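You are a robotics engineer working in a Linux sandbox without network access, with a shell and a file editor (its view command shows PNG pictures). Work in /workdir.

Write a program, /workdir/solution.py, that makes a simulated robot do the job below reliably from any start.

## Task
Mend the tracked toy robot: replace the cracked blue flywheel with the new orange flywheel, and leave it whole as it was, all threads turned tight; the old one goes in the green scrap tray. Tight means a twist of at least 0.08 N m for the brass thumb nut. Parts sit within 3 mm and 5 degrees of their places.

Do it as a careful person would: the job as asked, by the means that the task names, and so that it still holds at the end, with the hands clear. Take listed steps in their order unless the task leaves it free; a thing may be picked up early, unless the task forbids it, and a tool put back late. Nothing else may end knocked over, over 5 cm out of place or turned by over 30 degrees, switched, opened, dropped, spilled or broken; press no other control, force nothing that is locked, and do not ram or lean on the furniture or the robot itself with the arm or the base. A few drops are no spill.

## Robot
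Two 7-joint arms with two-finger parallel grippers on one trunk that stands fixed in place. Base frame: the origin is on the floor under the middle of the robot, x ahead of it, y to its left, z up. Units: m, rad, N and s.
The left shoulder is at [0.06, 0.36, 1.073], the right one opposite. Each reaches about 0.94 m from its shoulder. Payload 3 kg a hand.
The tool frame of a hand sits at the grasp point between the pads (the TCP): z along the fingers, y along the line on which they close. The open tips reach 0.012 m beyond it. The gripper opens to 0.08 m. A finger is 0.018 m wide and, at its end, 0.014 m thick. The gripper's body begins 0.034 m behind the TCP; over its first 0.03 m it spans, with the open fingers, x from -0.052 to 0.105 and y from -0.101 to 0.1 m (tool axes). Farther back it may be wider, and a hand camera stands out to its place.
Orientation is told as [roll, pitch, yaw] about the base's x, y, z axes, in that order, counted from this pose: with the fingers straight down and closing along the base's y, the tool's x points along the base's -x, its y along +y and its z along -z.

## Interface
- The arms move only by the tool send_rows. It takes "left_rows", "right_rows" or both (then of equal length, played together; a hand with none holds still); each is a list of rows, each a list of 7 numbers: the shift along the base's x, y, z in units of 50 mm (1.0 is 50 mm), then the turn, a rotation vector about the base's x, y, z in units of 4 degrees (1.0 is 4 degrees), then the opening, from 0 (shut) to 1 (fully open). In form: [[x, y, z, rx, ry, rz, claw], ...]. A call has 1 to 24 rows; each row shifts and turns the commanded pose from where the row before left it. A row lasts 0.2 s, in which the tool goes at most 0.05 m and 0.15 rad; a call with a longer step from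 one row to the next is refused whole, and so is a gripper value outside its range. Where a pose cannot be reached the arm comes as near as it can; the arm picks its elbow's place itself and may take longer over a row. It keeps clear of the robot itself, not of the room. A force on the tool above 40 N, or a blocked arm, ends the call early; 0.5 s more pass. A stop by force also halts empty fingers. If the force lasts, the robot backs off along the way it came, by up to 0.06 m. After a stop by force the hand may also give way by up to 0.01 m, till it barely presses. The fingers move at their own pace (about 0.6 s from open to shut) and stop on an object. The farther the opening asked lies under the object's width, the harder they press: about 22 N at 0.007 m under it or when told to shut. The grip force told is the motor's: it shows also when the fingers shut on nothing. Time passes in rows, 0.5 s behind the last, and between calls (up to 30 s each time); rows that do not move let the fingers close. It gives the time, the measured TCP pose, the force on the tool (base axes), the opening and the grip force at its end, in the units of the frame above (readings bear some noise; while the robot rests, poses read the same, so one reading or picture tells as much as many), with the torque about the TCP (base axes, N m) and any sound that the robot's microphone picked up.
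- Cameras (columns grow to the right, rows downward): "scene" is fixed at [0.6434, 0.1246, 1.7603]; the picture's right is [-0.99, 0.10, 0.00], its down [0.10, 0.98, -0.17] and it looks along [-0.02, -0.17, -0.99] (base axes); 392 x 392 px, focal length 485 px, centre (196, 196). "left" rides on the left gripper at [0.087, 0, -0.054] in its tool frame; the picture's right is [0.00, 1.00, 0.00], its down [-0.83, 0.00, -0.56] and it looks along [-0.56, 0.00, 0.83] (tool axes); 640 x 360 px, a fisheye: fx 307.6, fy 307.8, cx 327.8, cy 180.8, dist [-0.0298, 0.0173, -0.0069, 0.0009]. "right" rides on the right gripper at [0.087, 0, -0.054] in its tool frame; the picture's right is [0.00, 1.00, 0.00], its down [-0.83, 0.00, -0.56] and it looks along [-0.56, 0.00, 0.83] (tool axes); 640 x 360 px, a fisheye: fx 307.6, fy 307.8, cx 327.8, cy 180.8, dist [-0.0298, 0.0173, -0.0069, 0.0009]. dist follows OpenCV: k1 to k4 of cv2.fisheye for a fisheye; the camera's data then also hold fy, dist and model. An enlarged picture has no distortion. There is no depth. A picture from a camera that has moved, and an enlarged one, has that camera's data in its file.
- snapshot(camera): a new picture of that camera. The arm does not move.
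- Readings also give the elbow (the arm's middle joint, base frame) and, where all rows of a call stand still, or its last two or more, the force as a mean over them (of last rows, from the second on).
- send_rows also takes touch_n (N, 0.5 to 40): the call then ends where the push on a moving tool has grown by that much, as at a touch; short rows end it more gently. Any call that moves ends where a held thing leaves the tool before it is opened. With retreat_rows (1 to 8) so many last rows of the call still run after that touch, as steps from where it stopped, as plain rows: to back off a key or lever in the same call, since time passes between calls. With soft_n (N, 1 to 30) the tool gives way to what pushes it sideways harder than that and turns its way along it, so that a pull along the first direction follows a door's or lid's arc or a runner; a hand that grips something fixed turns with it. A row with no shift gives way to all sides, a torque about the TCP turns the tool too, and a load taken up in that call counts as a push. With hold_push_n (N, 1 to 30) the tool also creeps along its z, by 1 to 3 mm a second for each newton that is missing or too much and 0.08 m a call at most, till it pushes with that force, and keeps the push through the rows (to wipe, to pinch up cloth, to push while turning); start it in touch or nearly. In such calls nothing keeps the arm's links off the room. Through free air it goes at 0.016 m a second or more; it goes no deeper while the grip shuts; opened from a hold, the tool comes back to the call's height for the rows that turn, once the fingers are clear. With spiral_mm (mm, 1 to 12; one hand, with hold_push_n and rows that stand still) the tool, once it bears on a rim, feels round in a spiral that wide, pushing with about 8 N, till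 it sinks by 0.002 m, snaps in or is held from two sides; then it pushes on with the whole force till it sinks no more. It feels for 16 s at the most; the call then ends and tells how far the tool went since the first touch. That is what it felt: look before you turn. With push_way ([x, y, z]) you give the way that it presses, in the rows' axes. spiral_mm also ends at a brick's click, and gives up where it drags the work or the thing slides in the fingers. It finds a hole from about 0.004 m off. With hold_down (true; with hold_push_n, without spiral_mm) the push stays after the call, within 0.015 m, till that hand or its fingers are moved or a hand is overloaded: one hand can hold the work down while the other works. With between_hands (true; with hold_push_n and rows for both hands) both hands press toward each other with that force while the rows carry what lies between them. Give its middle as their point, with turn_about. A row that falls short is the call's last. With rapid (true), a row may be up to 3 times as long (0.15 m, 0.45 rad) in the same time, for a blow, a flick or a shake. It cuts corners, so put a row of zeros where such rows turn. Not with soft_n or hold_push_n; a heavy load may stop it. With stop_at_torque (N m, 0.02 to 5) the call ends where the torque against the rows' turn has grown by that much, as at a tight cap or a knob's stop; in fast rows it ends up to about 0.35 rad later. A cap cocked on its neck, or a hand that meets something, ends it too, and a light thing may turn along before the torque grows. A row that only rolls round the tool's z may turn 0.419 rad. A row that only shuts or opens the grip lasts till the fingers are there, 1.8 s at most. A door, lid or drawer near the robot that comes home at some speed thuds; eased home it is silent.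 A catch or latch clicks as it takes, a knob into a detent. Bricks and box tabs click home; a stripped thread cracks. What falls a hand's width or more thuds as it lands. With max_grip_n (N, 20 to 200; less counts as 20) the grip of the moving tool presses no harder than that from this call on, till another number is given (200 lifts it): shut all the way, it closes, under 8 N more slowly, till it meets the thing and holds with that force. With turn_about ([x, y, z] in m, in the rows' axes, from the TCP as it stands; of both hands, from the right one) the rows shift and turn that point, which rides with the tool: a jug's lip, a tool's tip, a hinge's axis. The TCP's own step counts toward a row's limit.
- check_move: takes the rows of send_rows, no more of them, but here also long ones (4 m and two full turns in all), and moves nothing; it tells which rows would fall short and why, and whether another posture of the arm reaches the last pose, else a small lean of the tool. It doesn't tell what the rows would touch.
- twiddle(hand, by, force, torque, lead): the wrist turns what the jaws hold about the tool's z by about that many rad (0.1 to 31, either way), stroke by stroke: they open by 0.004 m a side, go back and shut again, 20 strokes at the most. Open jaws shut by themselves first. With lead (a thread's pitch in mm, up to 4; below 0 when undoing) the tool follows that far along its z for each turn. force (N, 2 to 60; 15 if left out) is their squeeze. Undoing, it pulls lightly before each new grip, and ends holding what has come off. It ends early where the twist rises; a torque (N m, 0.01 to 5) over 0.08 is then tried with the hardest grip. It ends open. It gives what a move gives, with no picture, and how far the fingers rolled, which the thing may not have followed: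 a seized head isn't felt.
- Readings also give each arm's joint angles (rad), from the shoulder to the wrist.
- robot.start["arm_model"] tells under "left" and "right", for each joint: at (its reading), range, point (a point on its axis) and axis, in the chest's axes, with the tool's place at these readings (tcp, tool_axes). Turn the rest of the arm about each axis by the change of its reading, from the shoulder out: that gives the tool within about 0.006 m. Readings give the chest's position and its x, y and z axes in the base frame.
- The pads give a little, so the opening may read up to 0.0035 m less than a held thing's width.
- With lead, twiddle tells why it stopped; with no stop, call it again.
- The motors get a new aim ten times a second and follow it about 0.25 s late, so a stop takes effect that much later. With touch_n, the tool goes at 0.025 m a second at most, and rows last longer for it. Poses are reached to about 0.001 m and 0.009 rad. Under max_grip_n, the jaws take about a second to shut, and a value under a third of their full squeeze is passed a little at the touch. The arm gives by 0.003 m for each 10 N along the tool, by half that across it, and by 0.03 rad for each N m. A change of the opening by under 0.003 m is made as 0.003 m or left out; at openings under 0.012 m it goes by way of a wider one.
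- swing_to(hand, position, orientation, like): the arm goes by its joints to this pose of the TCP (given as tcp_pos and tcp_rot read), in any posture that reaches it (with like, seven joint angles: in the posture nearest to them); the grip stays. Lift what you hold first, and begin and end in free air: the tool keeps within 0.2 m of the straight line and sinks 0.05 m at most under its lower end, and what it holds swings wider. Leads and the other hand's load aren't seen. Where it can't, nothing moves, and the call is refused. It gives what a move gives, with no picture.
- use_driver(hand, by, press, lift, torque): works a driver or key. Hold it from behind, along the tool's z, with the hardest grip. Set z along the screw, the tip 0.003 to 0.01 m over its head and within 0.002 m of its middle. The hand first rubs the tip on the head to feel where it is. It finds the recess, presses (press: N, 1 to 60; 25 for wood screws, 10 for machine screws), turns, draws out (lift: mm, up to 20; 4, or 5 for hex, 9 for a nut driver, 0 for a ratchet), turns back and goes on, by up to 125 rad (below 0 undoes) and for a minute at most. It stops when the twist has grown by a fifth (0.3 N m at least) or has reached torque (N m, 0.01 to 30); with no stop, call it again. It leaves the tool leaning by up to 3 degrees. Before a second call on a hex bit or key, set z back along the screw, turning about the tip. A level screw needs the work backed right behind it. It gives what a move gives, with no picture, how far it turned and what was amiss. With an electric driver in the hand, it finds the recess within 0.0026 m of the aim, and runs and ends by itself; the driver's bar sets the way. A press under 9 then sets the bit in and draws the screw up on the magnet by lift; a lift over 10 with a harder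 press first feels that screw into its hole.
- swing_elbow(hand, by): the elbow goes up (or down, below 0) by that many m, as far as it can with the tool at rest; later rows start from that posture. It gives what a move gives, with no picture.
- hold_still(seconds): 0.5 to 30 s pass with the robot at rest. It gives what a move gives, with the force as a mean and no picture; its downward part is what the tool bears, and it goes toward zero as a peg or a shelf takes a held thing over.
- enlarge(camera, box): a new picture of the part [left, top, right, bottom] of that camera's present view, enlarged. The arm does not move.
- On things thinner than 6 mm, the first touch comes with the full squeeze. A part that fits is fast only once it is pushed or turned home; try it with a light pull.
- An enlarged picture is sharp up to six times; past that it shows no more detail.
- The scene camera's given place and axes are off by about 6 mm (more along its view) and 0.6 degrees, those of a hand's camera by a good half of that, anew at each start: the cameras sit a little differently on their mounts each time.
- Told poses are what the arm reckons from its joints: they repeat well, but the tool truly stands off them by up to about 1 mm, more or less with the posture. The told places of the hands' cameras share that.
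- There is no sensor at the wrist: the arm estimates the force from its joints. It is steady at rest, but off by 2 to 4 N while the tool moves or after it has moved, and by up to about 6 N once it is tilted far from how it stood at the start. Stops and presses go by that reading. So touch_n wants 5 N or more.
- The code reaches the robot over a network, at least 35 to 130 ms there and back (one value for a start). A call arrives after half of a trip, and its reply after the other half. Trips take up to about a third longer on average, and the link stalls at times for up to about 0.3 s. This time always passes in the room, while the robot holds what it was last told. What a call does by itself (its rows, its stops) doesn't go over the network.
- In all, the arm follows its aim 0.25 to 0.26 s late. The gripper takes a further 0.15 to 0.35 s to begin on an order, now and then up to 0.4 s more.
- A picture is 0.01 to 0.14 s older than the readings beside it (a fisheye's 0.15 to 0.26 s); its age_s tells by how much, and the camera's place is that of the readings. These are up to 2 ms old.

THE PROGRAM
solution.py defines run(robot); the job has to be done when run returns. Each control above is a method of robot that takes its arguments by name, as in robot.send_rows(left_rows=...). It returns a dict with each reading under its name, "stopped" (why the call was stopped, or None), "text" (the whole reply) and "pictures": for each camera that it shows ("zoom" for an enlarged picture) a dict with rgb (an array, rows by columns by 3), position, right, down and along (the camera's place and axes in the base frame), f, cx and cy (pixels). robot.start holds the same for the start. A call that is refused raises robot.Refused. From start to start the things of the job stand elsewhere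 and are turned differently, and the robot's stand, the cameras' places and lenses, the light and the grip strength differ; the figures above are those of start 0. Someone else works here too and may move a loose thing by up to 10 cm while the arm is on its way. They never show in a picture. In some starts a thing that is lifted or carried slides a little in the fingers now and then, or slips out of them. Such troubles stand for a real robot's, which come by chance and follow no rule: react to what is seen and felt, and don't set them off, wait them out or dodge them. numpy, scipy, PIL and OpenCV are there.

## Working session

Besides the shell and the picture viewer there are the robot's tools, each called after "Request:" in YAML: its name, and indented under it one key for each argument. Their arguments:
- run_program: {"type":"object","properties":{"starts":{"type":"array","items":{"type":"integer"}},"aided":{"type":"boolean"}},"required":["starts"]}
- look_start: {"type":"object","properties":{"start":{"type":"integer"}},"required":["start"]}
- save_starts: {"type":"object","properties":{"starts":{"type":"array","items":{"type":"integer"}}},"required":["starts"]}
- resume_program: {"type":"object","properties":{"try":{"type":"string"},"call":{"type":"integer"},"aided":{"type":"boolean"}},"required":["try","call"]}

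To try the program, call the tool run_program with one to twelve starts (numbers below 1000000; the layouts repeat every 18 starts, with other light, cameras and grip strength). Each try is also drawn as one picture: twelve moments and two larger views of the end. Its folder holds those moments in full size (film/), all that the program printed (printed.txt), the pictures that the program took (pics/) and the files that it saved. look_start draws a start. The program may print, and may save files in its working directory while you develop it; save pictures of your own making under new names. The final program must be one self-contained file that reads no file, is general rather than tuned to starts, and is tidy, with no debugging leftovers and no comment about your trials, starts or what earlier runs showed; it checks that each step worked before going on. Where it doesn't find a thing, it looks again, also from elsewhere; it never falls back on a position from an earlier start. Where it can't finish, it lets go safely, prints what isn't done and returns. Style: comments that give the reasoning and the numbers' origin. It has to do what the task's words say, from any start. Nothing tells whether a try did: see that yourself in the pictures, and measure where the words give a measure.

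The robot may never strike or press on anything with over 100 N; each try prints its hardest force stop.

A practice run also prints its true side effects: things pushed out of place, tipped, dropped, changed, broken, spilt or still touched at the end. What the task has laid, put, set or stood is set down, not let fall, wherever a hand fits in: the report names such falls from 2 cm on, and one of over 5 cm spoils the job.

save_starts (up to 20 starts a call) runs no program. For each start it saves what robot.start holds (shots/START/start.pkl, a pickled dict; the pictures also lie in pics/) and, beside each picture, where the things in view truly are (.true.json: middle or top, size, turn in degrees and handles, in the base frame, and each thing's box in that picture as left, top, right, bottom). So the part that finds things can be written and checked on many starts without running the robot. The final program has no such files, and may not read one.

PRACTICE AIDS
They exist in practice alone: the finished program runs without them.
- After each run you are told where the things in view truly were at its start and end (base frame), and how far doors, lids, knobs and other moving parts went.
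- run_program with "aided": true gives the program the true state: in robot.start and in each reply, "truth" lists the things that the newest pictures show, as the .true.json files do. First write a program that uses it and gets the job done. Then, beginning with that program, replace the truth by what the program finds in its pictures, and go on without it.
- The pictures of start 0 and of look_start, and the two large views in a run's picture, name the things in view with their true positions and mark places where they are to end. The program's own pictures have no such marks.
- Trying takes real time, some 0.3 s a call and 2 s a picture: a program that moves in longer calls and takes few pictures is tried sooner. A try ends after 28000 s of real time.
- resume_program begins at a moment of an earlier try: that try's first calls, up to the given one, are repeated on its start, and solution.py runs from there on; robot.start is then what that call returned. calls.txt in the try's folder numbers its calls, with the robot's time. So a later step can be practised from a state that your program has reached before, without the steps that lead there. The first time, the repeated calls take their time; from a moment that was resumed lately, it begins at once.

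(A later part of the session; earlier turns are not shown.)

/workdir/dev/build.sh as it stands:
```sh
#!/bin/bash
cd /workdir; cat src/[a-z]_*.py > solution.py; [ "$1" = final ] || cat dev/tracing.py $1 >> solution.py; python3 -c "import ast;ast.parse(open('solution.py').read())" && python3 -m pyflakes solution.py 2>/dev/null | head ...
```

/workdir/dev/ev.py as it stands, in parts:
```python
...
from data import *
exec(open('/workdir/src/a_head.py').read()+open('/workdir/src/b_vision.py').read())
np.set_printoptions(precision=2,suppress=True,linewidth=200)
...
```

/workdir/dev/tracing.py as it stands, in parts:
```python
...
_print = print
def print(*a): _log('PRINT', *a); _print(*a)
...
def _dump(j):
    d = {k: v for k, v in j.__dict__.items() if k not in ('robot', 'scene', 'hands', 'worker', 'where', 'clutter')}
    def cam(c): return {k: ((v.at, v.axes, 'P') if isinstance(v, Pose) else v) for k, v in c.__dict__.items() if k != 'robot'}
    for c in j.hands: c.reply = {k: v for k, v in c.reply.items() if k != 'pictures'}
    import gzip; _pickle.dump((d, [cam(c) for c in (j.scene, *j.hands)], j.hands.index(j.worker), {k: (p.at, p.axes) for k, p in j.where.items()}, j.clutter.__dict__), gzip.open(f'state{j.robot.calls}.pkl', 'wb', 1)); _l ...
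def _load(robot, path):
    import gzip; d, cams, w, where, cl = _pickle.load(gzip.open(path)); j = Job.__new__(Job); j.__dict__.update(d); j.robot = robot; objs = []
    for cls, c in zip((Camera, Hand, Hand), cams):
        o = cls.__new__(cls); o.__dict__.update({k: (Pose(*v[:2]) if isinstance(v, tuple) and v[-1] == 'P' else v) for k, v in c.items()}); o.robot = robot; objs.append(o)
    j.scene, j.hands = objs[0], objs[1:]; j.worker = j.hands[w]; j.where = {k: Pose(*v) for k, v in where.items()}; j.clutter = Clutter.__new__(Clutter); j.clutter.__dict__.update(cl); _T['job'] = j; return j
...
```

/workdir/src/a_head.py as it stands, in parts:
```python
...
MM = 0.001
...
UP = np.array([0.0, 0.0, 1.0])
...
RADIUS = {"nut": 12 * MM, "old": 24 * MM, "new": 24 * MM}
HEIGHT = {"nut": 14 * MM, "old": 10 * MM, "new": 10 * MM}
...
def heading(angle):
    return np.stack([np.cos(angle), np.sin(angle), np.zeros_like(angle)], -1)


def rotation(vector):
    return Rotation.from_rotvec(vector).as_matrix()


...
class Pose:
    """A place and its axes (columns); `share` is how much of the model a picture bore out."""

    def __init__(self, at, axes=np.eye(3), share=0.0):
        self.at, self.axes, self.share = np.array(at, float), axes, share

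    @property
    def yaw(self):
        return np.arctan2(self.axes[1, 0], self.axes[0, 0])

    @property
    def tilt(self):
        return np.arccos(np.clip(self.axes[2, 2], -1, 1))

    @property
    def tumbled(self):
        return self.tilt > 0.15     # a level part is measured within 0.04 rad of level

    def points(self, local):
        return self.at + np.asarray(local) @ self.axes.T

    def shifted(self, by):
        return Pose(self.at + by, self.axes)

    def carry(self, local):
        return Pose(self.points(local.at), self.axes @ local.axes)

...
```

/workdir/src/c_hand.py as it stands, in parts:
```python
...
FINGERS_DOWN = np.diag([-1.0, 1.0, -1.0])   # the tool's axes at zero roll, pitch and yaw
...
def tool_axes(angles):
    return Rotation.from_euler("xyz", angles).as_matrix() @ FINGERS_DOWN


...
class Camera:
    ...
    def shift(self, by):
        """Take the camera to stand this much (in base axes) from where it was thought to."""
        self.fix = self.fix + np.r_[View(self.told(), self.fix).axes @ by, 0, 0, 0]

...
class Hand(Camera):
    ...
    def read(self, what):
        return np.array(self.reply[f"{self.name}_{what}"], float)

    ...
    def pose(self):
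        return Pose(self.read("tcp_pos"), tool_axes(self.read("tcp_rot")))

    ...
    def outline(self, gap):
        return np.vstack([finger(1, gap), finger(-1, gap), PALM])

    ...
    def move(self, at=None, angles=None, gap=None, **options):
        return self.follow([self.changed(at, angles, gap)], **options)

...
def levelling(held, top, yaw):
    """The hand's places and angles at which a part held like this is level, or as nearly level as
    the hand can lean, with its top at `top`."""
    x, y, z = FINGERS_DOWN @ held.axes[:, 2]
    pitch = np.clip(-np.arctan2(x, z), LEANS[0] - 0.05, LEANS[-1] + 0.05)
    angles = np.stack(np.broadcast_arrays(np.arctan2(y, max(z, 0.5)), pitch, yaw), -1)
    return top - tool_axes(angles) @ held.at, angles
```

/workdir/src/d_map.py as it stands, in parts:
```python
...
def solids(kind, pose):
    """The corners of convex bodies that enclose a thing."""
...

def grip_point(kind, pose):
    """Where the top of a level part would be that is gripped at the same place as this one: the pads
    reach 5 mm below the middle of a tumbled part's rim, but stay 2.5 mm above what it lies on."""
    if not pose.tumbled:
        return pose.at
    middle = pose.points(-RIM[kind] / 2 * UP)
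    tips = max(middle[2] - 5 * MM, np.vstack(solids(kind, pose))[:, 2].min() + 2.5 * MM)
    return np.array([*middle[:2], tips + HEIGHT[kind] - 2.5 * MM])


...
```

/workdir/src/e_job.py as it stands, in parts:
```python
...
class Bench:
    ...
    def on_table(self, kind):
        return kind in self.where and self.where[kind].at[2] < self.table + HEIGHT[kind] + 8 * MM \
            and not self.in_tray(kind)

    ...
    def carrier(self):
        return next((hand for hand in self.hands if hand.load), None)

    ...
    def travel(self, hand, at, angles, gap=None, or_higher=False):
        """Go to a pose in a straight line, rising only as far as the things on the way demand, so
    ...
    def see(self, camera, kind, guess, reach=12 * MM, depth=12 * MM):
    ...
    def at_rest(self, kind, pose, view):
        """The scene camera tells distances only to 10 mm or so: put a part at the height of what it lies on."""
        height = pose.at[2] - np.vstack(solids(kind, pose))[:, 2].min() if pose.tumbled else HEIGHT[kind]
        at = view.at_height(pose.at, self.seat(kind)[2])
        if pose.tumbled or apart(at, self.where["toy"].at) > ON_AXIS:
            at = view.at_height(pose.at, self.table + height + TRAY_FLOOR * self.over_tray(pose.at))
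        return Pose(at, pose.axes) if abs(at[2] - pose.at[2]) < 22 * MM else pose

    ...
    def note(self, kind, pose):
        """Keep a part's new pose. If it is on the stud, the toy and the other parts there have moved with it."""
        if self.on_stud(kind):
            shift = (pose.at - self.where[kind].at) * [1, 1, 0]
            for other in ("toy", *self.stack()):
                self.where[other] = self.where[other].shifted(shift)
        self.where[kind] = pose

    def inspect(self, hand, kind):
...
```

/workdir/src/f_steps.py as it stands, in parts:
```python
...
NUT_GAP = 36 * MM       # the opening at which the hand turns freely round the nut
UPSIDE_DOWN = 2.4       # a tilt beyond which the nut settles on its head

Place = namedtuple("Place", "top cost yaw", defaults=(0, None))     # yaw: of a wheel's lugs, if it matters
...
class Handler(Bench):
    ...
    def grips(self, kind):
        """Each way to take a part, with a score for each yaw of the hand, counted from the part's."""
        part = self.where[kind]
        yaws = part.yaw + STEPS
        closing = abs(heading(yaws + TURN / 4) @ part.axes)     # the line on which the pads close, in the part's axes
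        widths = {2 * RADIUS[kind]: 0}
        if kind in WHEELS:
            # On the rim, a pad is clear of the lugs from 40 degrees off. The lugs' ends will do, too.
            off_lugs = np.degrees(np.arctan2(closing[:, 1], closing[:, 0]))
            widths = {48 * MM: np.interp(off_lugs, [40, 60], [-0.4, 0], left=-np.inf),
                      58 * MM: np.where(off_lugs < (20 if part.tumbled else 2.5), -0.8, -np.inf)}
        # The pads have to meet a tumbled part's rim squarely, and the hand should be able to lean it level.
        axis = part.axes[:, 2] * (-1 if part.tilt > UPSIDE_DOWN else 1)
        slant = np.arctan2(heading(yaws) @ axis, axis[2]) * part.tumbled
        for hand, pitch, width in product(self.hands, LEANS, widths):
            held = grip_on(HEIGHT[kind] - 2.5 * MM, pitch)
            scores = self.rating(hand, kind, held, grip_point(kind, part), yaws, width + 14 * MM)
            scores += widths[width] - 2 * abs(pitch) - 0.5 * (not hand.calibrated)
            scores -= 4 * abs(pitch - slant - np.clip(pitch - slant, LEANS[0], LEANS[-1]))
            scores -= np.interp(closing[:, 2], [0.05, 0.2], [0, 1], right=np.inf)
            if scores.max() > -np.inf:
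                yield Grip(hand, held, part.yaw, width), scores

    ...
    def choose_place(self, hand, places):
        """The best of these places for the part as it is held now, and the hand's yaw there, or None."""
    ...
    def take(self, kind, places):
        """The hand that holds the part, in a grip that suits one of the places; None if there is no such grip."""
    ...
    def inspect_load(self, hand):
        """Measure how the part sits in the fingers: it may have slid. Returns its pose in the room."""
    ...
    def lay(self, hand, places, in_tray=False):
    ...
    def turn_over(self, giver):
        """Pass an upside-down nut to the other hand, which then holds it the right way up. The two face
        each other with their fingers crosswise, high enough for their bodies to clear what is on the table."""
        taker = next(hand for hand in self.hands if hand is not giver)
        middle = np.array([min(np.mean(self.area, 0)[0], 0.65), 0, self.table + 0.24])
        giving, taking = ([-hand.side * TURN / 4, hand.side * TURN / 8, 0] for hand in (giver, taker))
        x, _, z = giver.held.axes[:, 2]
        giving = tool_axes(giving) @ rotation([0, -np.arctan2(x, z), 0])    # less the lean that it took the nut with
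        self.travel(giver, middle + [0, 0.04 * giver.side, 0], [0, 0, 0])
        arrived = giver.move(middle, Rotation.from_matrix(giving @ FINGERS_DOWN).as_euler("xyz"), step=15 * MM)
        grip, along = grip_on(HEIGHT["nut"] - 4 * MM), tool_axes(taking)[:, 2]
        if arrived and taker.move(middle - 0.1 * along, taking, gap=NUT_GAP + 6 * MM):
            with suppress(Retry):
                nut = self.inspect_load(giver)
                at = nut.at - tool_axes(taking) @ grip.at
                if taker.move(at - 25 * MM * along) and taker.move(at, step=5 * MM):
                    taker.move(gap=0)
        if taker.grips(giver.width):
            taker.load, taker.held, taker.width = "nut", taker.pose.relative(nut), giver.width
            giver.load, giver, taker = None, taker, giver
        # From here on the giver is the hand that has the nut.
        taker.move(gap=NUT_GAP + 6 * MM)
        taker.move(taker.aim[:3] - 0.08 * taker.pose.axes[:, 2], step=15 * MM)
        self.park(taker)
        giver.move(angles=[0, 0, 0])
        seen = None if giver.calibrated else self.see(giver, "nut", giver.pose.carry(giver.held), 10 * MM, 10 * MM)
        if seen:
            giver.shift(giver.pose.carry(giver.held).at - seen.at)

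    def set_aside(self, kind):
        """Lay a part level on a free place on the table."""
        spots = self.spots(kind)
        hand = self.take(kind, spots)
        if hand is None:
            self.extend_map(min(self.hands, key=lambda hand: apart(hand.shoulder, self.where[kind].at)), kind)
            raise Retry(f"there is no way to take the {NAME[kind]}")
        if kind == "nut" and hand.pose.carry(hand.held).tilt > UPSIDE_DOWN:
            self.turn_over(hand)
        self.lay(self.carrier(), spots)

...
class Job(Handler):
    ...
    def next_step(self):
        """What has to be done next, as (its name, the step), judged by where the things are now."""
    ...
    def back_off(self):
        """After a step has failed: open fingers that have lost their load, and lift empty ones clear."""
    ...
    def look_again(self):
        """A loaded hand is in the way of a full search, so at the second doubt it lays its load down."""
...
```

```bash
cd /workdir; python3 - <<'E'
import re
s=open('src/f_steps.py').read()
s=s.replace("rotation([0, -np.arctan2(x, z), 0])","rotation([0, -np.arctan(x / z), 0])")
open('src/f_steps.py','w').write(s)
E
cat > dev/xbase2.py <<'E'
def _truth(j, kind):
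    name = {'nut': 'brass thumb nut', 'new': 'orange flywheel', 'old': 'cracked blue flywheel'}[kind]
    t = [t for t in j.robot.snapshot(camera='scene').get('truth', []) if t['name'] == name and 'centre' in t]
    return t and (t[0]['centre'], t[0]['tilt'])
def _until(j, done, most=8):
    for _ in range(most):
        if not j.unsure and done(): return True
        name, step = ('again', j.look_again) if j.unsure else j.next_step()
        try: j.unsure = False; step()
        except (Retry, j.robot.Refused) as r:
            print(f'Trying to {name}: {r}.'); j.unsure = isinstance(r, Lost); j.back_off()
def _report(j, kind, label):
    w = j.where[kind]; _print(label, kind, 'truth', _truth(j, kind), 'seen', np.round(w.points(-HEIGHT[kind] / 2 * UP), 3), round(np.degrees(w.tilt)), flush=True)
E
cat dev/xbase2.py > dev/x.py; cat >> dev/x.py <<'E'
def _run(robot):
    global grip_on
    j = _load(robot, '/workdir/runs/025_start1/state107.pkl')
    spots = j.spots('nut'); h = j.take('nut', spots)
    g = grip_on
    grip_on = lambda d, p=0.0: g(-2.5 * MM, p)      # take the upright nut from its collar's side
    j.turn_over(h); grip_on = g
    _print('carrier', j.carrier().name, 'was', h.name, flush=True)
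    j.fallen.add('nut')
    try: j.lay(j.carrier(), spots)
    except Retry as r: _print('lay', r); j.back_off(); j.look_again()
    _report(j, 'nut', 'FLIPPED'); _dump(j)
    _print('righted', _until(j, lambda: j.on_table('nut') and not j.where['nut'].tumbled), _truth(j, 'nut')); _dump(j)
E
dev/build.sh dev/x.py
```

```text
1882 solution.py
```

Request:
resume_program:
  try: "025_start1"
  call: 107
  aided: true

```text
start 1: the program ran to its end; ended at 228 s after 32 calls; force stops 0; side effects: flywheel nut is still touched; picture: runs/026_start1/film.png
truly, at the start (base frame, m): tracked toy robot middle [0.612, 0.015, 0.833], turned -93.0 degrees; orange flywheel middle [0.708, 0.218, 0.805], turned -86.0 degrees; brass thumb nut middle [0.612, 0.019, 0.863], turned -93.0 degrees; cracked blue flywheel middle [0.612, 0.019, 0.851], turned -93.0 degrees; green scrap tray top [0.69, -0.13, 0.804], turned -87.0 degrees; green scrap tray middle [0.69, -0.13, 0.813], turned -87.0 degrees
truly, at the end (base frame, m): tracked toy robot middle [0.61, 0.015, 0.833], turned -89.0 degrees; orange flywheel middle [0.708, 0.218, 0.805], turned -86.0 degrees; brass thumb nut middle [0.624, 0.138, 0.83], turned -146.0 degrees; cracked blue flywheel middle [0.61, 0.019, 0.851], turned -89.0 degrees; green scrap tray top [0.69, -0.13, 0.804], turned -87.0 degrees; trophy cup middle [0.885, 0.05, 0.853], turned -100.0 degrees; green scrap tray middle [0.69, -0.13, 0.813], turned -87.0 degrees; blue armour brick middle [0.891, 0.375, 0.842], turned 10.0 degrees; red score dial middle [0.903, -0.077, 0.817], turned to 0.0 degrees (shut 0.0, open 200.0); white flipper toy robot rear wheels middle [0.894, 0.375, 0.811], turned to -0.0 degrees (shut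 0.0, open 360.0); white flipper toy robot middle [0.931, 0.382, 0.819], turned 10.0 degrees; grey scoop of the white robot middle [0.948, 0.385, 0.824], turned to -0.0 degrees (shut 0.0, open 70.0); blue score dial middle [0.903, -0.169, 0.817], turned to 0.0 degrees (shut 0.0, open 200.0)
truly, parts that move: red score dial turns from 0 (shut) to 200 (open) degrees: 0 at the start, 0 to 0 on the way, 0 at the end; blue score dial turns from 0 (shut) to 200 (open) degrees: 0 at the start, 0 to 0 on the way, 0 at the end; white flipper toy robot rear wheels turns from 0 (shut) to 360 (open) degrees: -0 at the start, -0 to -0 on the way, -0 at the end; white flipper toy robot front wheels turns from 0 (shut) to 360 (open) degrees: -0 at the start, -0 to -0 on the way, -0 at the end; grey scoop of the white robot turns from 0 (shut) to 70 (open) degrees: -0 at the start, -0 to -0 on the way, -0 at the end
carrier right was left
lay the thumb nut found no footing where it was to be laid
Traceback (most recent call last):
  File "solution.py", line 1854, in run
    try: _run(_Rb(robot))
         ~~~~^^^^^^^^^^^^
  File "solution.py", line 1881, in _run
    _report(j, 'nut', 'FLIPPED'); _dump(j)
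    ~~~~~~~^^^^^^^^^^^^^^^^^^^^^
  File "solution.py", line 1869, in _report
    w = j.where[kind]; _print(label, kind, 'truth', _truth(j, kind), 'seen', np.round(w.points(-HEIGHT[kind] / 2 * UP), 3), round(np.degrees(w.tilt)), flush=True)
        ~~~~~~~^^^^^^
KeyError: 'nut'
```

```bash
cd /workdir; cut -c1-220 runs/026_start1/trace.txt; ls runs/026_start1
```

```text
 178.5 take nut [Place([0.683, 0.134, 0.815]) Place([0.683, 0.119, 0.815]) Place([0.668, 0.134, 0.815])]
 178.5   choose_grip nut [Place([0.683, 0.134, 0.815]) Place([0.683, 0.119, 0.815]) Place([0.668, 0.134, 0.815])] -> Grip(left lean 0.00 yaw -1.88 w 0.024)
 178.5   close_on nut Grip(left lean 0.00 yaw -1.88 w 0.024)
 180.8     fit pic1 nut <[0.6824, 0.1333, 0.8146] yaw -32.5 tilt 0.1 s 0.92> off [0.0, -0.4, -0.4]
 184.3     fit pic2 nut <[0.6829, 0.1333, 0.8155] yaw -32.5 tilt 0.2 s 0.89> off [0.5, -0.0, 0.9]
 186.9   fit pic3 nut <[0.6826, 0.1335, 0.8227] yaw -32.5 tilt 0.1 s 0.93> off [-0.2, 0.0, -0.9]
 186.9   -> left
 186.9 turn_over left
 199.6   fit pic4 nut <[0.6501, 0.0004, 1.0403] yaw -179.8 tilt 90.4 s 0.89> off [0.4, -0.0, -0.5]
 215.2   fit pic5 nut <[0.6541, -0.0107, 1.0244] yaw -168.3 tilt 178.8 s 0.32> off [3.4, 3.7, -0.8]
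 215.2 lay right [Place([0.683, 0.134, 0.815]) Place([0.683, 0.119, 0.815]) Place([0.668, 0.134, 0.815])]
 215.2   choose_place right [Place([0.683, 0.134, 0.809]) Place([0.683, 0.119, 0.809]) Place([0.668, 0.134, 0.809])] -> [Place([0.623, 0.134, 0.809]) 2.2689]
 221.9   fit pic6 nut <[0.6183, 0.1325, 0.8181] yaw -31.7 tilt 139.1 s 0.82> off [-4.1, -1.1, -2.7]
 226.2   lower_onto right [0.6228, 0.1343, 0.8089] -> False
 226.9 back_off
 226.9 find_all
 226.9   find toy pic7
 226.9     fit_flat pic8 toy <[0.6108, 0.019, 0.8677] yaw -89.4 tilt 0.0 s 0.98> off [0.7, -0.3, 0.0]
 226.9     -> <[0.6108, 0.019, 0.8677] yaw -89.4 tilt 0.0 s 0.98>
 226.9   find tray pic7
 226.9     fit_flat pic tray <[0.6906, -0.1307, 0.8007] yaw 2.8 tilt 0.0 s 0.71> off [-0.0, 0.0, -0.0]
 226.9     -> <[0.6906, -0.1307, 0.8007] yaw 2.8 tilt 0.0 s 0.71>
 226.9   find old pic7
 226.9     fit pic10 wheel <[0.6099, 0.0187, 0.8563] yaw 90.8 tilt 1.2 s 0.90> off [0.1, -0.5, -0.3]
 226.9     -> <[0.6099, 0.0187, 0.8563] yaw 90.8 tilt 1.2 s 0.90>
 226.9   find new pic7
 226.9     fit pic11 wheel <[0.7095, 0.2183, 0.8094] yaw -85.7 tilt 1.0 s 0.95> off [0.2, 0.5, -1.3]
 226.9     -> <[0.7095, 0.2183, 0.8094] yaw -85.7 tilt 1.0 s 0.95>
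 226.9   -> pic7
 226.9 PRINT Traceback (most recent call last):
  File "solution.py", line 1854, in run
    try: _run(_Rb(robot))
         ~~~~^^^^^^^^^^^^
  File "solution.py", line 1881, in _run
    _report(j, 'nut', 'FLIPPED'); _dump(j)
    ~~~~~~~^^^^^^^^^^^^^^^^^^^^^
  File "solution.py", line 1869, in _report
    w = j.where[kind]; _print(label, kind, 'truth', _truth(j, kind), 'seen', np.round(w.points(-HEIGHT[kind] / 2 * UP), 3), round(np.degrees(w.tilt)), flush=True)
        ~~~~~~~^^^^^^
KeyError: 'nut'

 226.9 END pictures 11 real 58
calls.txt
film
film.png
p001.png
p002.png
p003.png
p004.png
p005.png
p006.png
p007.png
p008.png
p009.png
p010.png
p011.png
pics
pics.pkl
printed.txt
solution.py
trace.txt
```

```bash
cd /workdir; cat dev/tile.py; python3 dev/tile.py dev/t.png 3 420 runs/026_start1/p00{3,4,5,6,7}.png
```

```text
import sys,cv2,numpy as np
out=sys.argv[1]; cols=int(sys.argv[2]); W=int(sys.argv[3]); fs=sys.argv[4:]
ims=[]
for f in fs:
    im=cv2.imread(f); h,w=im.shape[:2]; s=W/w
    im=cv2.resize(im,None,fx=s,fy=s,interpolation=cv2.INTER_AREA if s<1 else cv2.INTER_CUBIC)
    cv2.putText(im,'/'.join(f.split('/')[-3::2]),(3,14),0,0.45,(0,255,255),1)
    ims.append(im)
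H=max(i.shape[0] for i in ims)
ims=[np.pad(i,((0,H-i.shape[0]),(0,W-i.shape[1]),(0,0))) for i in ims]
while len(ims)%cols: ims.append(np.zeros_like(ims[0]))
cv2.imwrite(out,np.vstack([np.hstack(ims[i:i+cols]) for i in range(0,len(ims),cols)]))
```

View /workdir/dev/t.png

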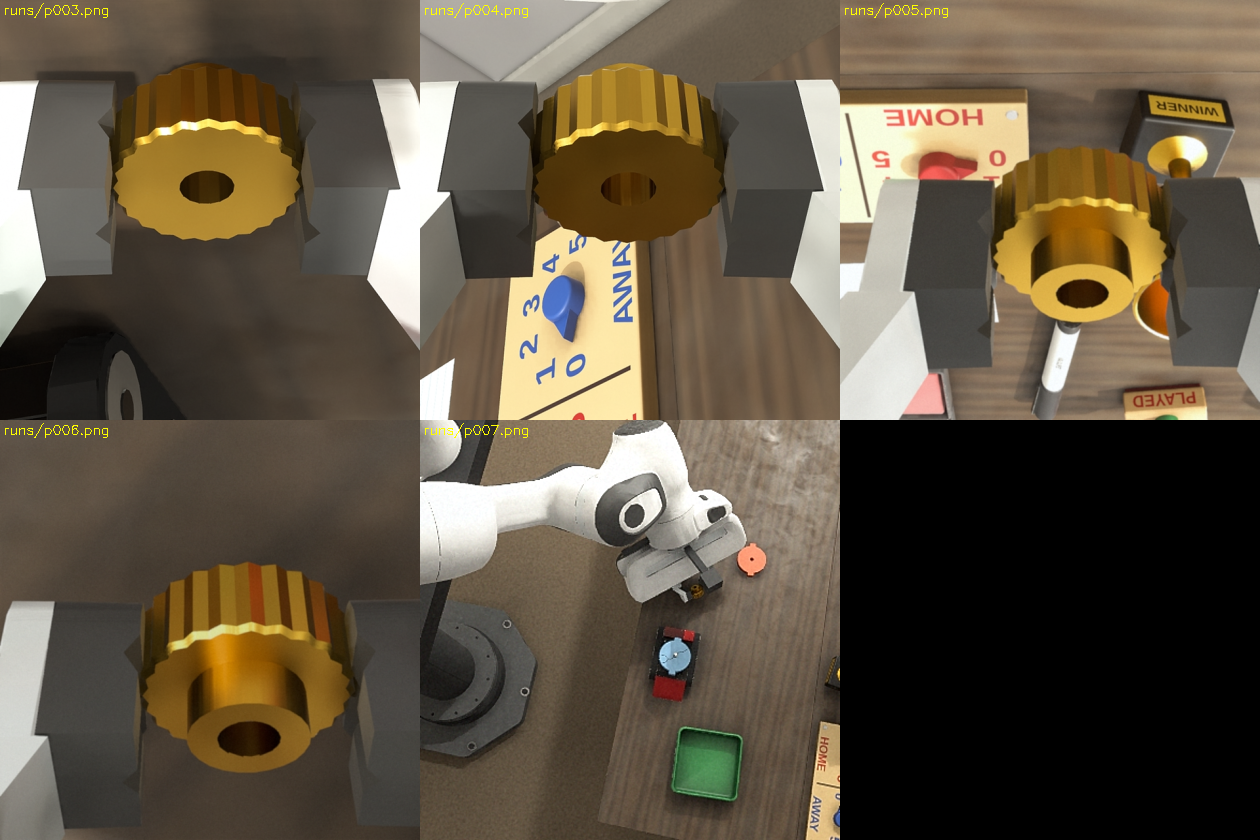

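View /workdir/runs/026_start1/film.png

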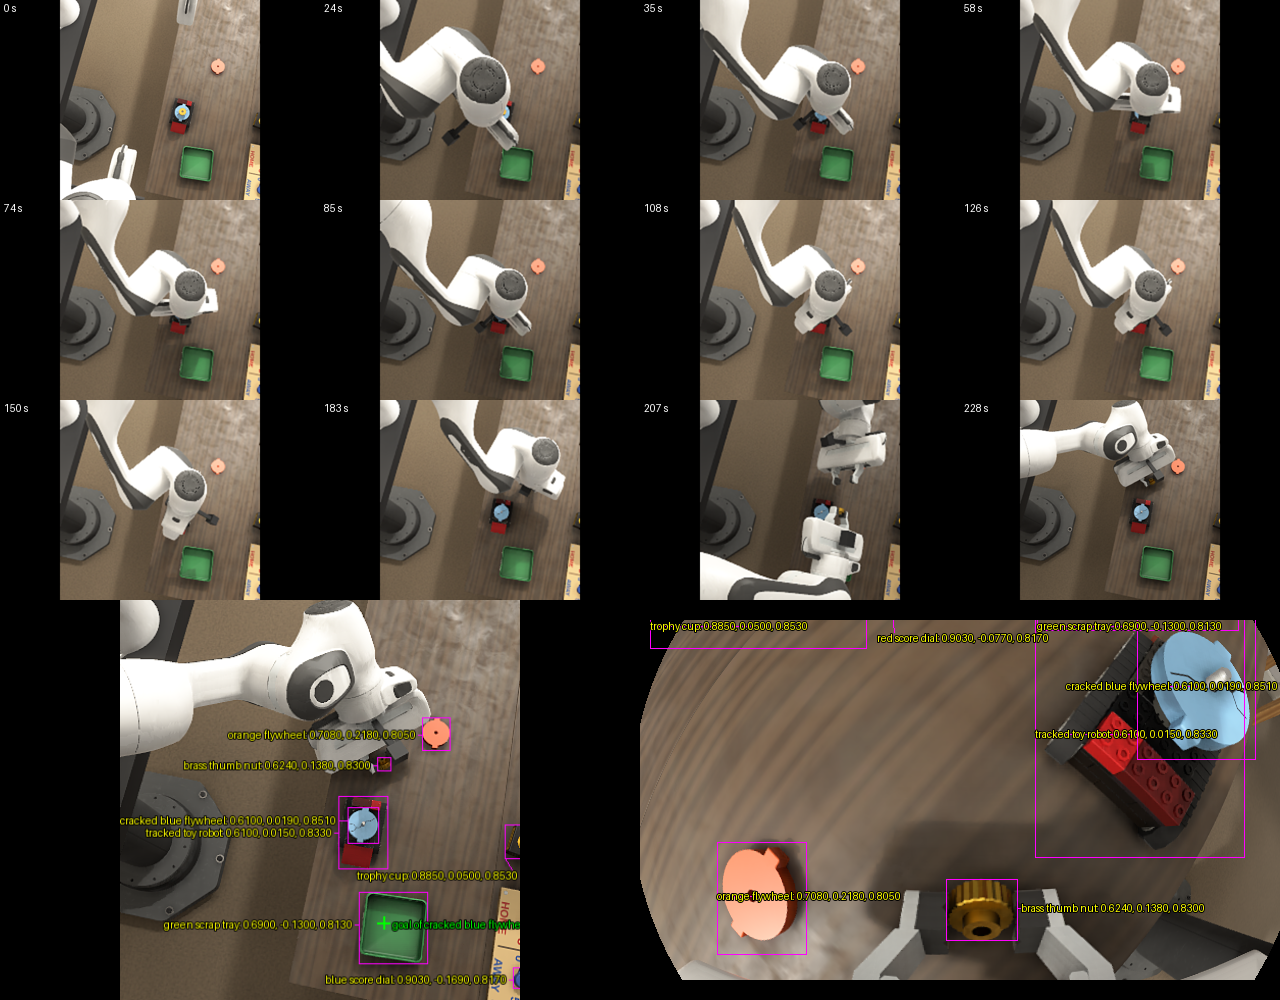

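```bash
cd /workdir; python3 - <<'E'
s=open('src/c_hand.py').read()
s=s.replace('''    the hand can lean, with its top at `top`."""
    x, y, z = FINGERS_DOWN @ held.axes[:, 2]
''','''    the hand can lean, with its top at `top`."""
    x, y, z = Pose(held.at, FINGERS_DOWN @ held.axes).upper_side
''')
open('src/c_hand.py','w').write(s)
s=open('src/a_head.py').read()
s=s.replace('''    def points(self, local):''','''    @property
    def inverted(self):
        return self.tilt > 2.4      # let go at this tilt, the nut settles on its head

    @property
    def upper_side(self):
        """The end of its axis that will point up once the part is let go."""
        return self.axes[:, 2] * (-1 if self.inverted else 1)

    def points(self, local):''')
open('src/a_head.py','w').write(s)
s=open('src/f_steps.py').read()
s=s.replace("UPSIDE_DOWN = 2.4       # a tilt beyond which the nut settles on its head\n","")
s=s.replace('''        axis = part.axes[:, 2] * (-1 if part.tilt > UPSIDE_DOWN else 1)
        slant = np.arctan2(heading(yaws) @ axis, axis[2]) * part.tumbled
''','''        slant = np.arctan2(heading(yaws) @ part.upper_side, part.upper_side[2]) * part.tumbled
''')
s=s.replace('hand.pose.carry(hand.held).tilt > UPSIDE_DOWN','hand.pose.carry(hand.held).inverted')
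open('src/f_steps.py','w').write(s)
E
grep -n UPSIDE src/*; dev/build.sh dev/x.py
```

```text
1889 solution.py
```

Request:
resume_program:
  try: "025_start1"
  call: 107
  aided: true

```text
start 1: the program ran to its end; ended at 400 s after 105 calls; force stops 0; side effects: none; picture: runs/027_start1/film.png
truly, at the start (base frame, m): tracked toy robot middle [0.612, 0.015, 0.833], turned -93.0 degrees; orange flywheel middle [0.708, 0.218, 0.805], turned -86.0 degrees; brass thumb nut middle [0.612, 0.019, 0.863], turned -93.0 degrees; cracked blue flywheel middle [0.612, 0.019, 0.851], turned -93.0 degrees; green scrap tray top [0.69, -0.13, 0.804], turned -87.0 degrees; green scrap tray middle [0.69, -0.13, 0.813], turned -87.0 degrees
truly, at the end (base frame, m): tracked toy robot middle [0.61, 0.015, 0.833], turned -89.0 degrees; orange flywheel middle [0.708, 0.218, 0.805], turned -86.0 degrees; brass thumb nut middle [0.621, 0.169, 0.807], turned -44.0 degrees; cracked blue flywheel middle [0.61, 0.019, 0.851], turned -89.0 degrees; green scrap tray top [0.69, -0.13, 0.804], turned -87.0 degrees; green scrap tray middle [0.69, -0.13, 0.813], turned -87.0 degrees; trophy cup middle [0.885, 0.05, 0.853], turned -100.0 degrees; red score dial middle [0.903, -0.077, 0.817], turned to 0.0 degrees (shut 0.0, open 200.0)
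truly, parts that move: red score dial turns from 0 (shut) to 200 (open) degrees: 0 at the start, 0 to 0 on the way, 0 at the end; blue score dial turns from 0 (shut) to 200 (open) degrees: 0 at the start, 0 to 0 on the way, 0 at the end; white flipper toy robot rear wheels turns from 0 (shut) to 360 (open) degrees: -0 at the start, -0 to -0 on the way, -0 at the end; white flipper toy robot front wheels turns from 0 (shut) to 360 (open) degrees: -0 at the start, -0 to -0 on the way, -0 at the end; grey scoop of the white robot turns from 0 (shut) to 70 (open) degrees: -0 at the start, -0 to -0 on the way, -0 at the end
carrier right was left
FLIPPED nut truth ([0.621, 0.169, 0.807], 180) seen [0.622 0.165 0.805] 179
Trying to lay the thumb nut level again: there is no way to take the thumb nut.
Trying to lay the thumb nut level again: there is no way to take the thumb nut.
Trying to lay the thumb nut level again: there is no way to take the thumb nut.
Trying to lay the thumb nut level again: there is no way to take the thumb nut.
Trying to lay the thumb nut level again: there is no way to take the thumb nut.
Trying to lay the thumb nut level again: there is no way to take the thumb nut.
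Trying to lay the thumb nut level again: there is no way to take the thumb nut.
Trying to lay the thumb nut level again: there is no way to take the thumb nut.
righted None ([0.621, 0.169, 0.807], 180)
```

```bash
cd /workdir; cut -c1-200 runs/027_start1/trace.txt | head -50; ls runs/027_start1/*.pkl
```

```text
 178.5 take nut [Place([0.683, 0.134, 0.815]) Place([0.683, 0.119, 0.815]) Place([0.668, 0.134, 0.815])]
 178.5   choose_grip nut [Place([0.683, 0.134, 0.815]) Place([0.683, 0.119, 0.815]) Place([0.668, 0.134, 0.815])] -> Grip(left lean 0.00 yaw -1.88 w 0.024)
 178.5   close_on nut Grip(left lean 0.00 yaw -1.88 w 0.024)
 180.9     fit pic1 nut <[0.6825, 0.1333, 0.8149] yaw -32.5 tilt 0.1 s 0.94> off [0.1, -0.4, -0.1]
 184.4     fit pic2 nut <[0.6828, 0.1331, 0.8151] yaw -32.5 tilt 0.2 s 0.91> off [0.3, -0.2, 0.1]
 186.8   fit pic3 nut <[0.6826, 0.1337, 0.8229] yaw -32.4 tilt 0.1 s 0.93> off [-0.7, 0.2, 0.0]
 186.8   -> left
 186.8 turn_over left
 199.3   fit pic4 nut <[0.6504, -0.0006, 1.0407] yaw -179.9 tilt 90.1 s 0.88> off [-0.5, -0.6, -1.1]
 214.8   fit pic5 nut <[0.6555, -0.0119, 1.0229] yaw -167.2 tilt 179.3 s 0.23> off [5.1, 3.7, -2.3]
 214.8 lay right [Place([0.683, 0.134, 0.815]) Place([0.683, 0.119, 0.815]) Place([0.668, 0.134, 0.815])]
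 214.8   choose_place right [Place([0.683, 0.134, 0.801]) Place([0.683, 0.119, 0.801]) Place([0.668, 0.134, 0.801])] -> [Place([0.623, 0.164, 0.801]) 4.1015]
 223.1   fit pic6 nut <[0.623, 0.1583, 0.81] yaw 69.7 tilt 179.6 s 0.88> off [1.2, -4.8, -1.3]
 227.5   STOP right stopped in row 9 (right hand): the force on the tool changed by as much as  goal [ 0.6216  0.1699  0.8091  0.0033 -0.0051  4.1015  0.    ] at [0.6215 0.1702 0.8147] F [ 0.1 -0.6  1
 227.5   lower_onto right [0.6228, 0.1643, 0.8012] -> True
 227.5   release right
 230.5   fit pic7 nut <[0.6221, 0.1648, 0.7981] yaw 69.0 tilt 179.5 s 0.86> off [-0.6, 0.3, -0.8]
 230.5   TUMBLED pic7 nut <[0.6221, 0.1648, 0.7981] yaw -6.0 tilt 179.5 s 0.86> 2.0s
 230.5 STATE 30
 230.5 STATE 30
 230.5 set_aside nut
 230.5   take nut [Place([0.623, 0.149, 0.815]) Place([0.623, 0.134, 0.815]) Place([0.623, 0.164, 0.815])]
 230.5     choose_grip nut [Place([0.623, 0.149, 0.815]) Place([0.623, 0.134, 0.815]) Place([0.623, 0.164, 0.815])] -> None
 230.5   extend_map left nut
 259.1 PRINT Trying to lay the thumb nut level again: there is no way to take the thumb nut.
 259.1 back_off
 259.1 STATE 41
 259.1 set_aside nut
 259.1   take nut [Place([0.623, 0.149, 0.815]) Place([0.623, 0.134, 0.815]) Place([0.623, 0.164, 0.815])]
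 259.1     choose_grip nut [Place([0.623, 0.149, 0.815]) Place([0.623, 0.134, 0.815]) Place([0.623, 0.164, 0.815])] -> None
 259.1   extend_map left nut
 280.0 PRINT Trying to lay the thumb nut level again: there is no way to take the thumb nut.
 280.0 back_off
 280.0 STATE 50
 280.0 set_aside nut
 280.0   take nut [Place([0.623, 0.149, 0.815]) Place([0.623, 0.134, 0.815]) Place([0.623, 0.164, 0.815])]
 280.0     choose_grip nut [Place([0.623, 0.149, 0.815]) Place([0.623, 0.134, 0.815]) Place([0.623, 0.164, 0.815])] -> None
 280.0   extend_map left nut
 299.6 PRINT Trying to lay the thumb nut level again: there is no way to take the thumb nut.
 299.6 back_off
 299.6 STATE 59
 299.6 set_aside nut
 299.6   take nut [Place([0.623, 0.149, 0.815]) Place([0.623, 0.134, 0.815]) Place([0.623, 0.164, 0.815])]
 299.6     choose_grip nut [Place([0.623, 0.149, 0.815]) Place([0.623, 0.134, 0.815]) Place([0.623, 0.164, 0.815])] -> None
 299.6   extend_map left nut
 319.8 PRINT Trying to lay the thumb nut level again: there is no way to take the thumb nut.
 319.8 back_off
 319.8 STATE 68
 319.8 set_aside nut
 319.8   take nut [Place([0.623, 0.149, 0.815]) Place([0.623, 0.134, 0.815]) Place([0.623, 0.164, 0.815])]
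runs/027_start1/pics.pkl
runs/027_start1/state105.pkl
runs/027_start1/state30.pkl
runs/027_start1/state41.pkl
runs/027_start1/state50.pkl
runs/027_start1/state59.pkl
runs/027_start1/state68.pkl
runs/027_start1/state77.pkl
runs/027_start1/state86.pkl
runs/027_start1/state95.pkl
```

```bash
cd /workdir; python3 - <<'E'
s=open('src/f_steps.py').read()
s=s.replace('''        seen = None if giver.calibrated else self.see(giver, "nut", giver.pose.carry(giver.held), 10 * MM, 10 * MM)
        if seen:
            giver.shift(giver.pose.carry(giver.held).at - seen.at)
''','''        if not giver.calibrated:    # then the other camera has told better where the nut is
            held, seen = giver.held, self.inspect_load(giver)
            giver.shift(giver.pose.carry(held).at - seen.at)
            giver.held = held
''')
open('src/f_steps.py','w').write(s)
s=open('src/e_job.py').read()
s=s.replace('''                self.where[other] = self.where[other].shifted(shift)
        self.where[kind] = pose
''','''                self.where[other] = self.where[other].shifted(shift)
        self.where[kind] = pose.shifted(max(0, self.table - lowest(kind, pose)) * UP) if kind in RADIUS else pose
''')
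s=s.replace("pose.at[2] - np.vstack(solids(kind, pose))[:, 2].min() if pose.tumbled","pose.at[2] - lowest(kind, pose) if pose.tumbled")
open('src/e_job.py','w').write(s)
s=open('src/d_map.py').read()
s=s.replace('''def grip_point(kind, pose):''','''def lowest(kind, pose):
    return np.vstack(solids(kind, pose))[:, 2].min()


def grip_point(kind, pose):''')
s=s.replace("np.vstack(solids(kind, pose))[:, 2].min() + 2.5 * MM","lowest(kind, pose) + 2.5 * MM")
open('src/d_map.py','w').write(s)
E
grep -n "lowest" src/*
```

```text
src/c_hand.py:179:    """The pose, in the tool frame, of a level part whose top is `depth` above the pads' lowest corner.
src/d_map.py:22:def lowest(kind, pose):
src/d_map.py:32:    tips = max(middle[2] - 5 * MM, lowest(kind, pose) + 2.5 * MM)
src/e_job.py:80:        """For each aim, the lowest height at which the hand and its load pass 16 mm from everything."""
src/e_job.py:201:        height = pose.at[2] - lowest(kind, pose) if pose.tumbled else HEIGHT[kind]
src/e_job.py:223:        self.where[kind] = pose.shifted(max(0, self.table - lowest(kind, pose)) * UP) if kind in RADIUS else pose
src/f_steps.py:183:        lowest = Pose(at, tool_axes(angles)).points(np.vstack([*solids(kind, hand.held), hand.outline(hand.width)]))[:, 2].min()
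src/f_steps.py:184:        early = (0.5 * MM - lowest - HEIGHT[kind]) * UP
```

```bash
cd /workdir; python3 - <<'E'
s=open('src/f_steps.py').read()
s=s.replace('''        lowest = Pose(at, tool_axes(angles)).points(np.vstack([*solids(kind, hand.held), hand.outline(hand.width)]))[:, 2].min()
        early = (0.5 * MM - lowest - HEIGHT[kind]) * UP
''','''        corners = Pose(at, tool_axes(angles)).points(np.vstack([*solids(kind, hand.held), hand.outline(hand.width)]))
        early = (0.5 * MM - corners[:, 2].min() - HEIGHT[kind]) * UP
''')
open('src/f_steps.py','w').write(s)
E
cat dev/xbase2.py > dev/x.py; cat >> dev/x.py <<'E'
def _drop(j, kind, height, pitch=None, at=None, roll=0):
    spots = j.spots(kind); h = j.take(kind, spots); place, yaw = j.choose_place(h, spots)
    p, a = levelling(h.held, (place.top if at is None else at) + height * UP, yaw)
    if pitch: a = a + [0, pitch, 0]
    j.travel(h, p, a, or_higher=True); h.move(gap=0.07); j.back_off(); j.look_again(); j.unsure = False
    _report(j, kind, f'DROP {height} {pitch}'); _dump(j)
def _right(j, kind):
    _print('righted', _until(j, lambda: j.on_table(kind) and not j.where[kind].tumbled, 5), _truth(j, kind), flush=True); _dump(j)
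def _run(robot):
    j = _load(robot, '/workdir/runs/027_start1/state30.pkl')
    j.note('nut', j.where['nut'])
    _right(j, 'nut')
    for height, pitch in ((0.03, 1.0), (0.04, 1.3)):
        _drop(j, 'nut', height, pitch); _right(j, 'nut')
E
dev/build.sh dev/x.py
```

```text
1895 solution.py
```

Request:
resume_program:
  try: "027_start1"
  call: 137
  aided: true

```text
start 1: the program ran to its end; ended at 379 s after 94 calls; force stops 0; side effects: none; picture: runs/028_start1/film.png
truly, at the start (base frame, m): tracked toy robot middle [0.612, 0.015, 0.833], turned -93.0 degrees; orange flywheel middle [0.708, 0.218, 0.805], turned -86.0 degrees; brass thumb nut middle [0.612, 0.019, 0.863], turned -93.0 degrees; cracked blue flywheel middle [0.612, 0.019, 0.851], turned -93.0 degrees; green scrap tray top [0.69, -0.13, 0.804], turned -87.0 degrees; green scrap tray middle [0.69, -0.13, 0.813], turned -87.0 degrees
truly, at the end (base frame, m): tracked toy robot middle [0.61, 0.015, 0.833], turned -89.0 degrees; orange flywheel middle [0.708, 0.218, 0.805], turned -86.0 degrees; brass thumb nut middle [0.621, 0.157, 0.807], turned -84.0 degrees; cracked blue flywheel middle [0.61, 0.019, 0.851], turned -89.0 degrees; green scrap tray top [0.69, -0.13, 0.804], turned -87.0 degrees; trophy cup middle [0.885, 0.05, 0.853], turned -100.0 degrees; green scrap tray middle [0.69, -0.13, 0.813], turned -87.0 degrees; blue armour brick middle [0.891, 0.375, 0.842], turned 10.0 degrees; white flipper toy robot rear wheels middle [0.894, 0.375, 0.811], turned to -0.0 degrees (shut 0.0, open 360.0); red score dial middle [0.903, -0.077, 0.817], turned to 0.0 degrees (shut 0.0, open 200.0); white flipper toy robot middle [0.931, 0.382, 0.819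], turned 10.0 degrees; white flipper toy robot front wheels middle [0.938, 0.383, 0.811], turned to -0.0 degrees (shut 0.0, open 360.0); grey scoop of the white robot middle [0.948, 0.385, 0.824], turned to -0.0 degrees (shut 0.0, open 70.0); blue score dial middle [0.903, -0.169, 0.817], turned to 0.0 degrees (shut 0.0, open 200.0)
truly, parts that move: red score dial turns from 0 (shut) to 200 (open) degrees: 0 at the start, 0 to 0 on the way, 0 at the end; blue score dial turns from 0 (shut) to 200 (open) degrees: 0 at the start, 0 to 0 on the way, 0 at the end; white flipper toy robot rear wheels turns from 0 (shut) to 360 (open) degrees: -0 at the start, -0 to -0 on the way, -0 at the end; white flipper toy robot front wheels turns from 0 (shut) to 360 (open) degrees: -0 at the start, -0 to -0 on the way, -0 at the end; grey scoop of the white robot turns from 0 (shut) to 70 (open) degrees: -0 at the start, -0 to -0 on the way, -0 at the end
righted True ([0.622, 0.163, 0.807], 0)
DROP 0.03 1.0 nut truth ([0.617, 0.181, 0.807], 0) seen [0.619 0.18  0.808] 1
righted True ([0.617, 0.181, 0.807], 0)
DROP 0.04 1.3 nut truth ([0.622, 0.168, 0.812], 90) seen [0.623 0.167 0.813] 90
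righted True ([0.621, 0.157, 0.807], 0)
```

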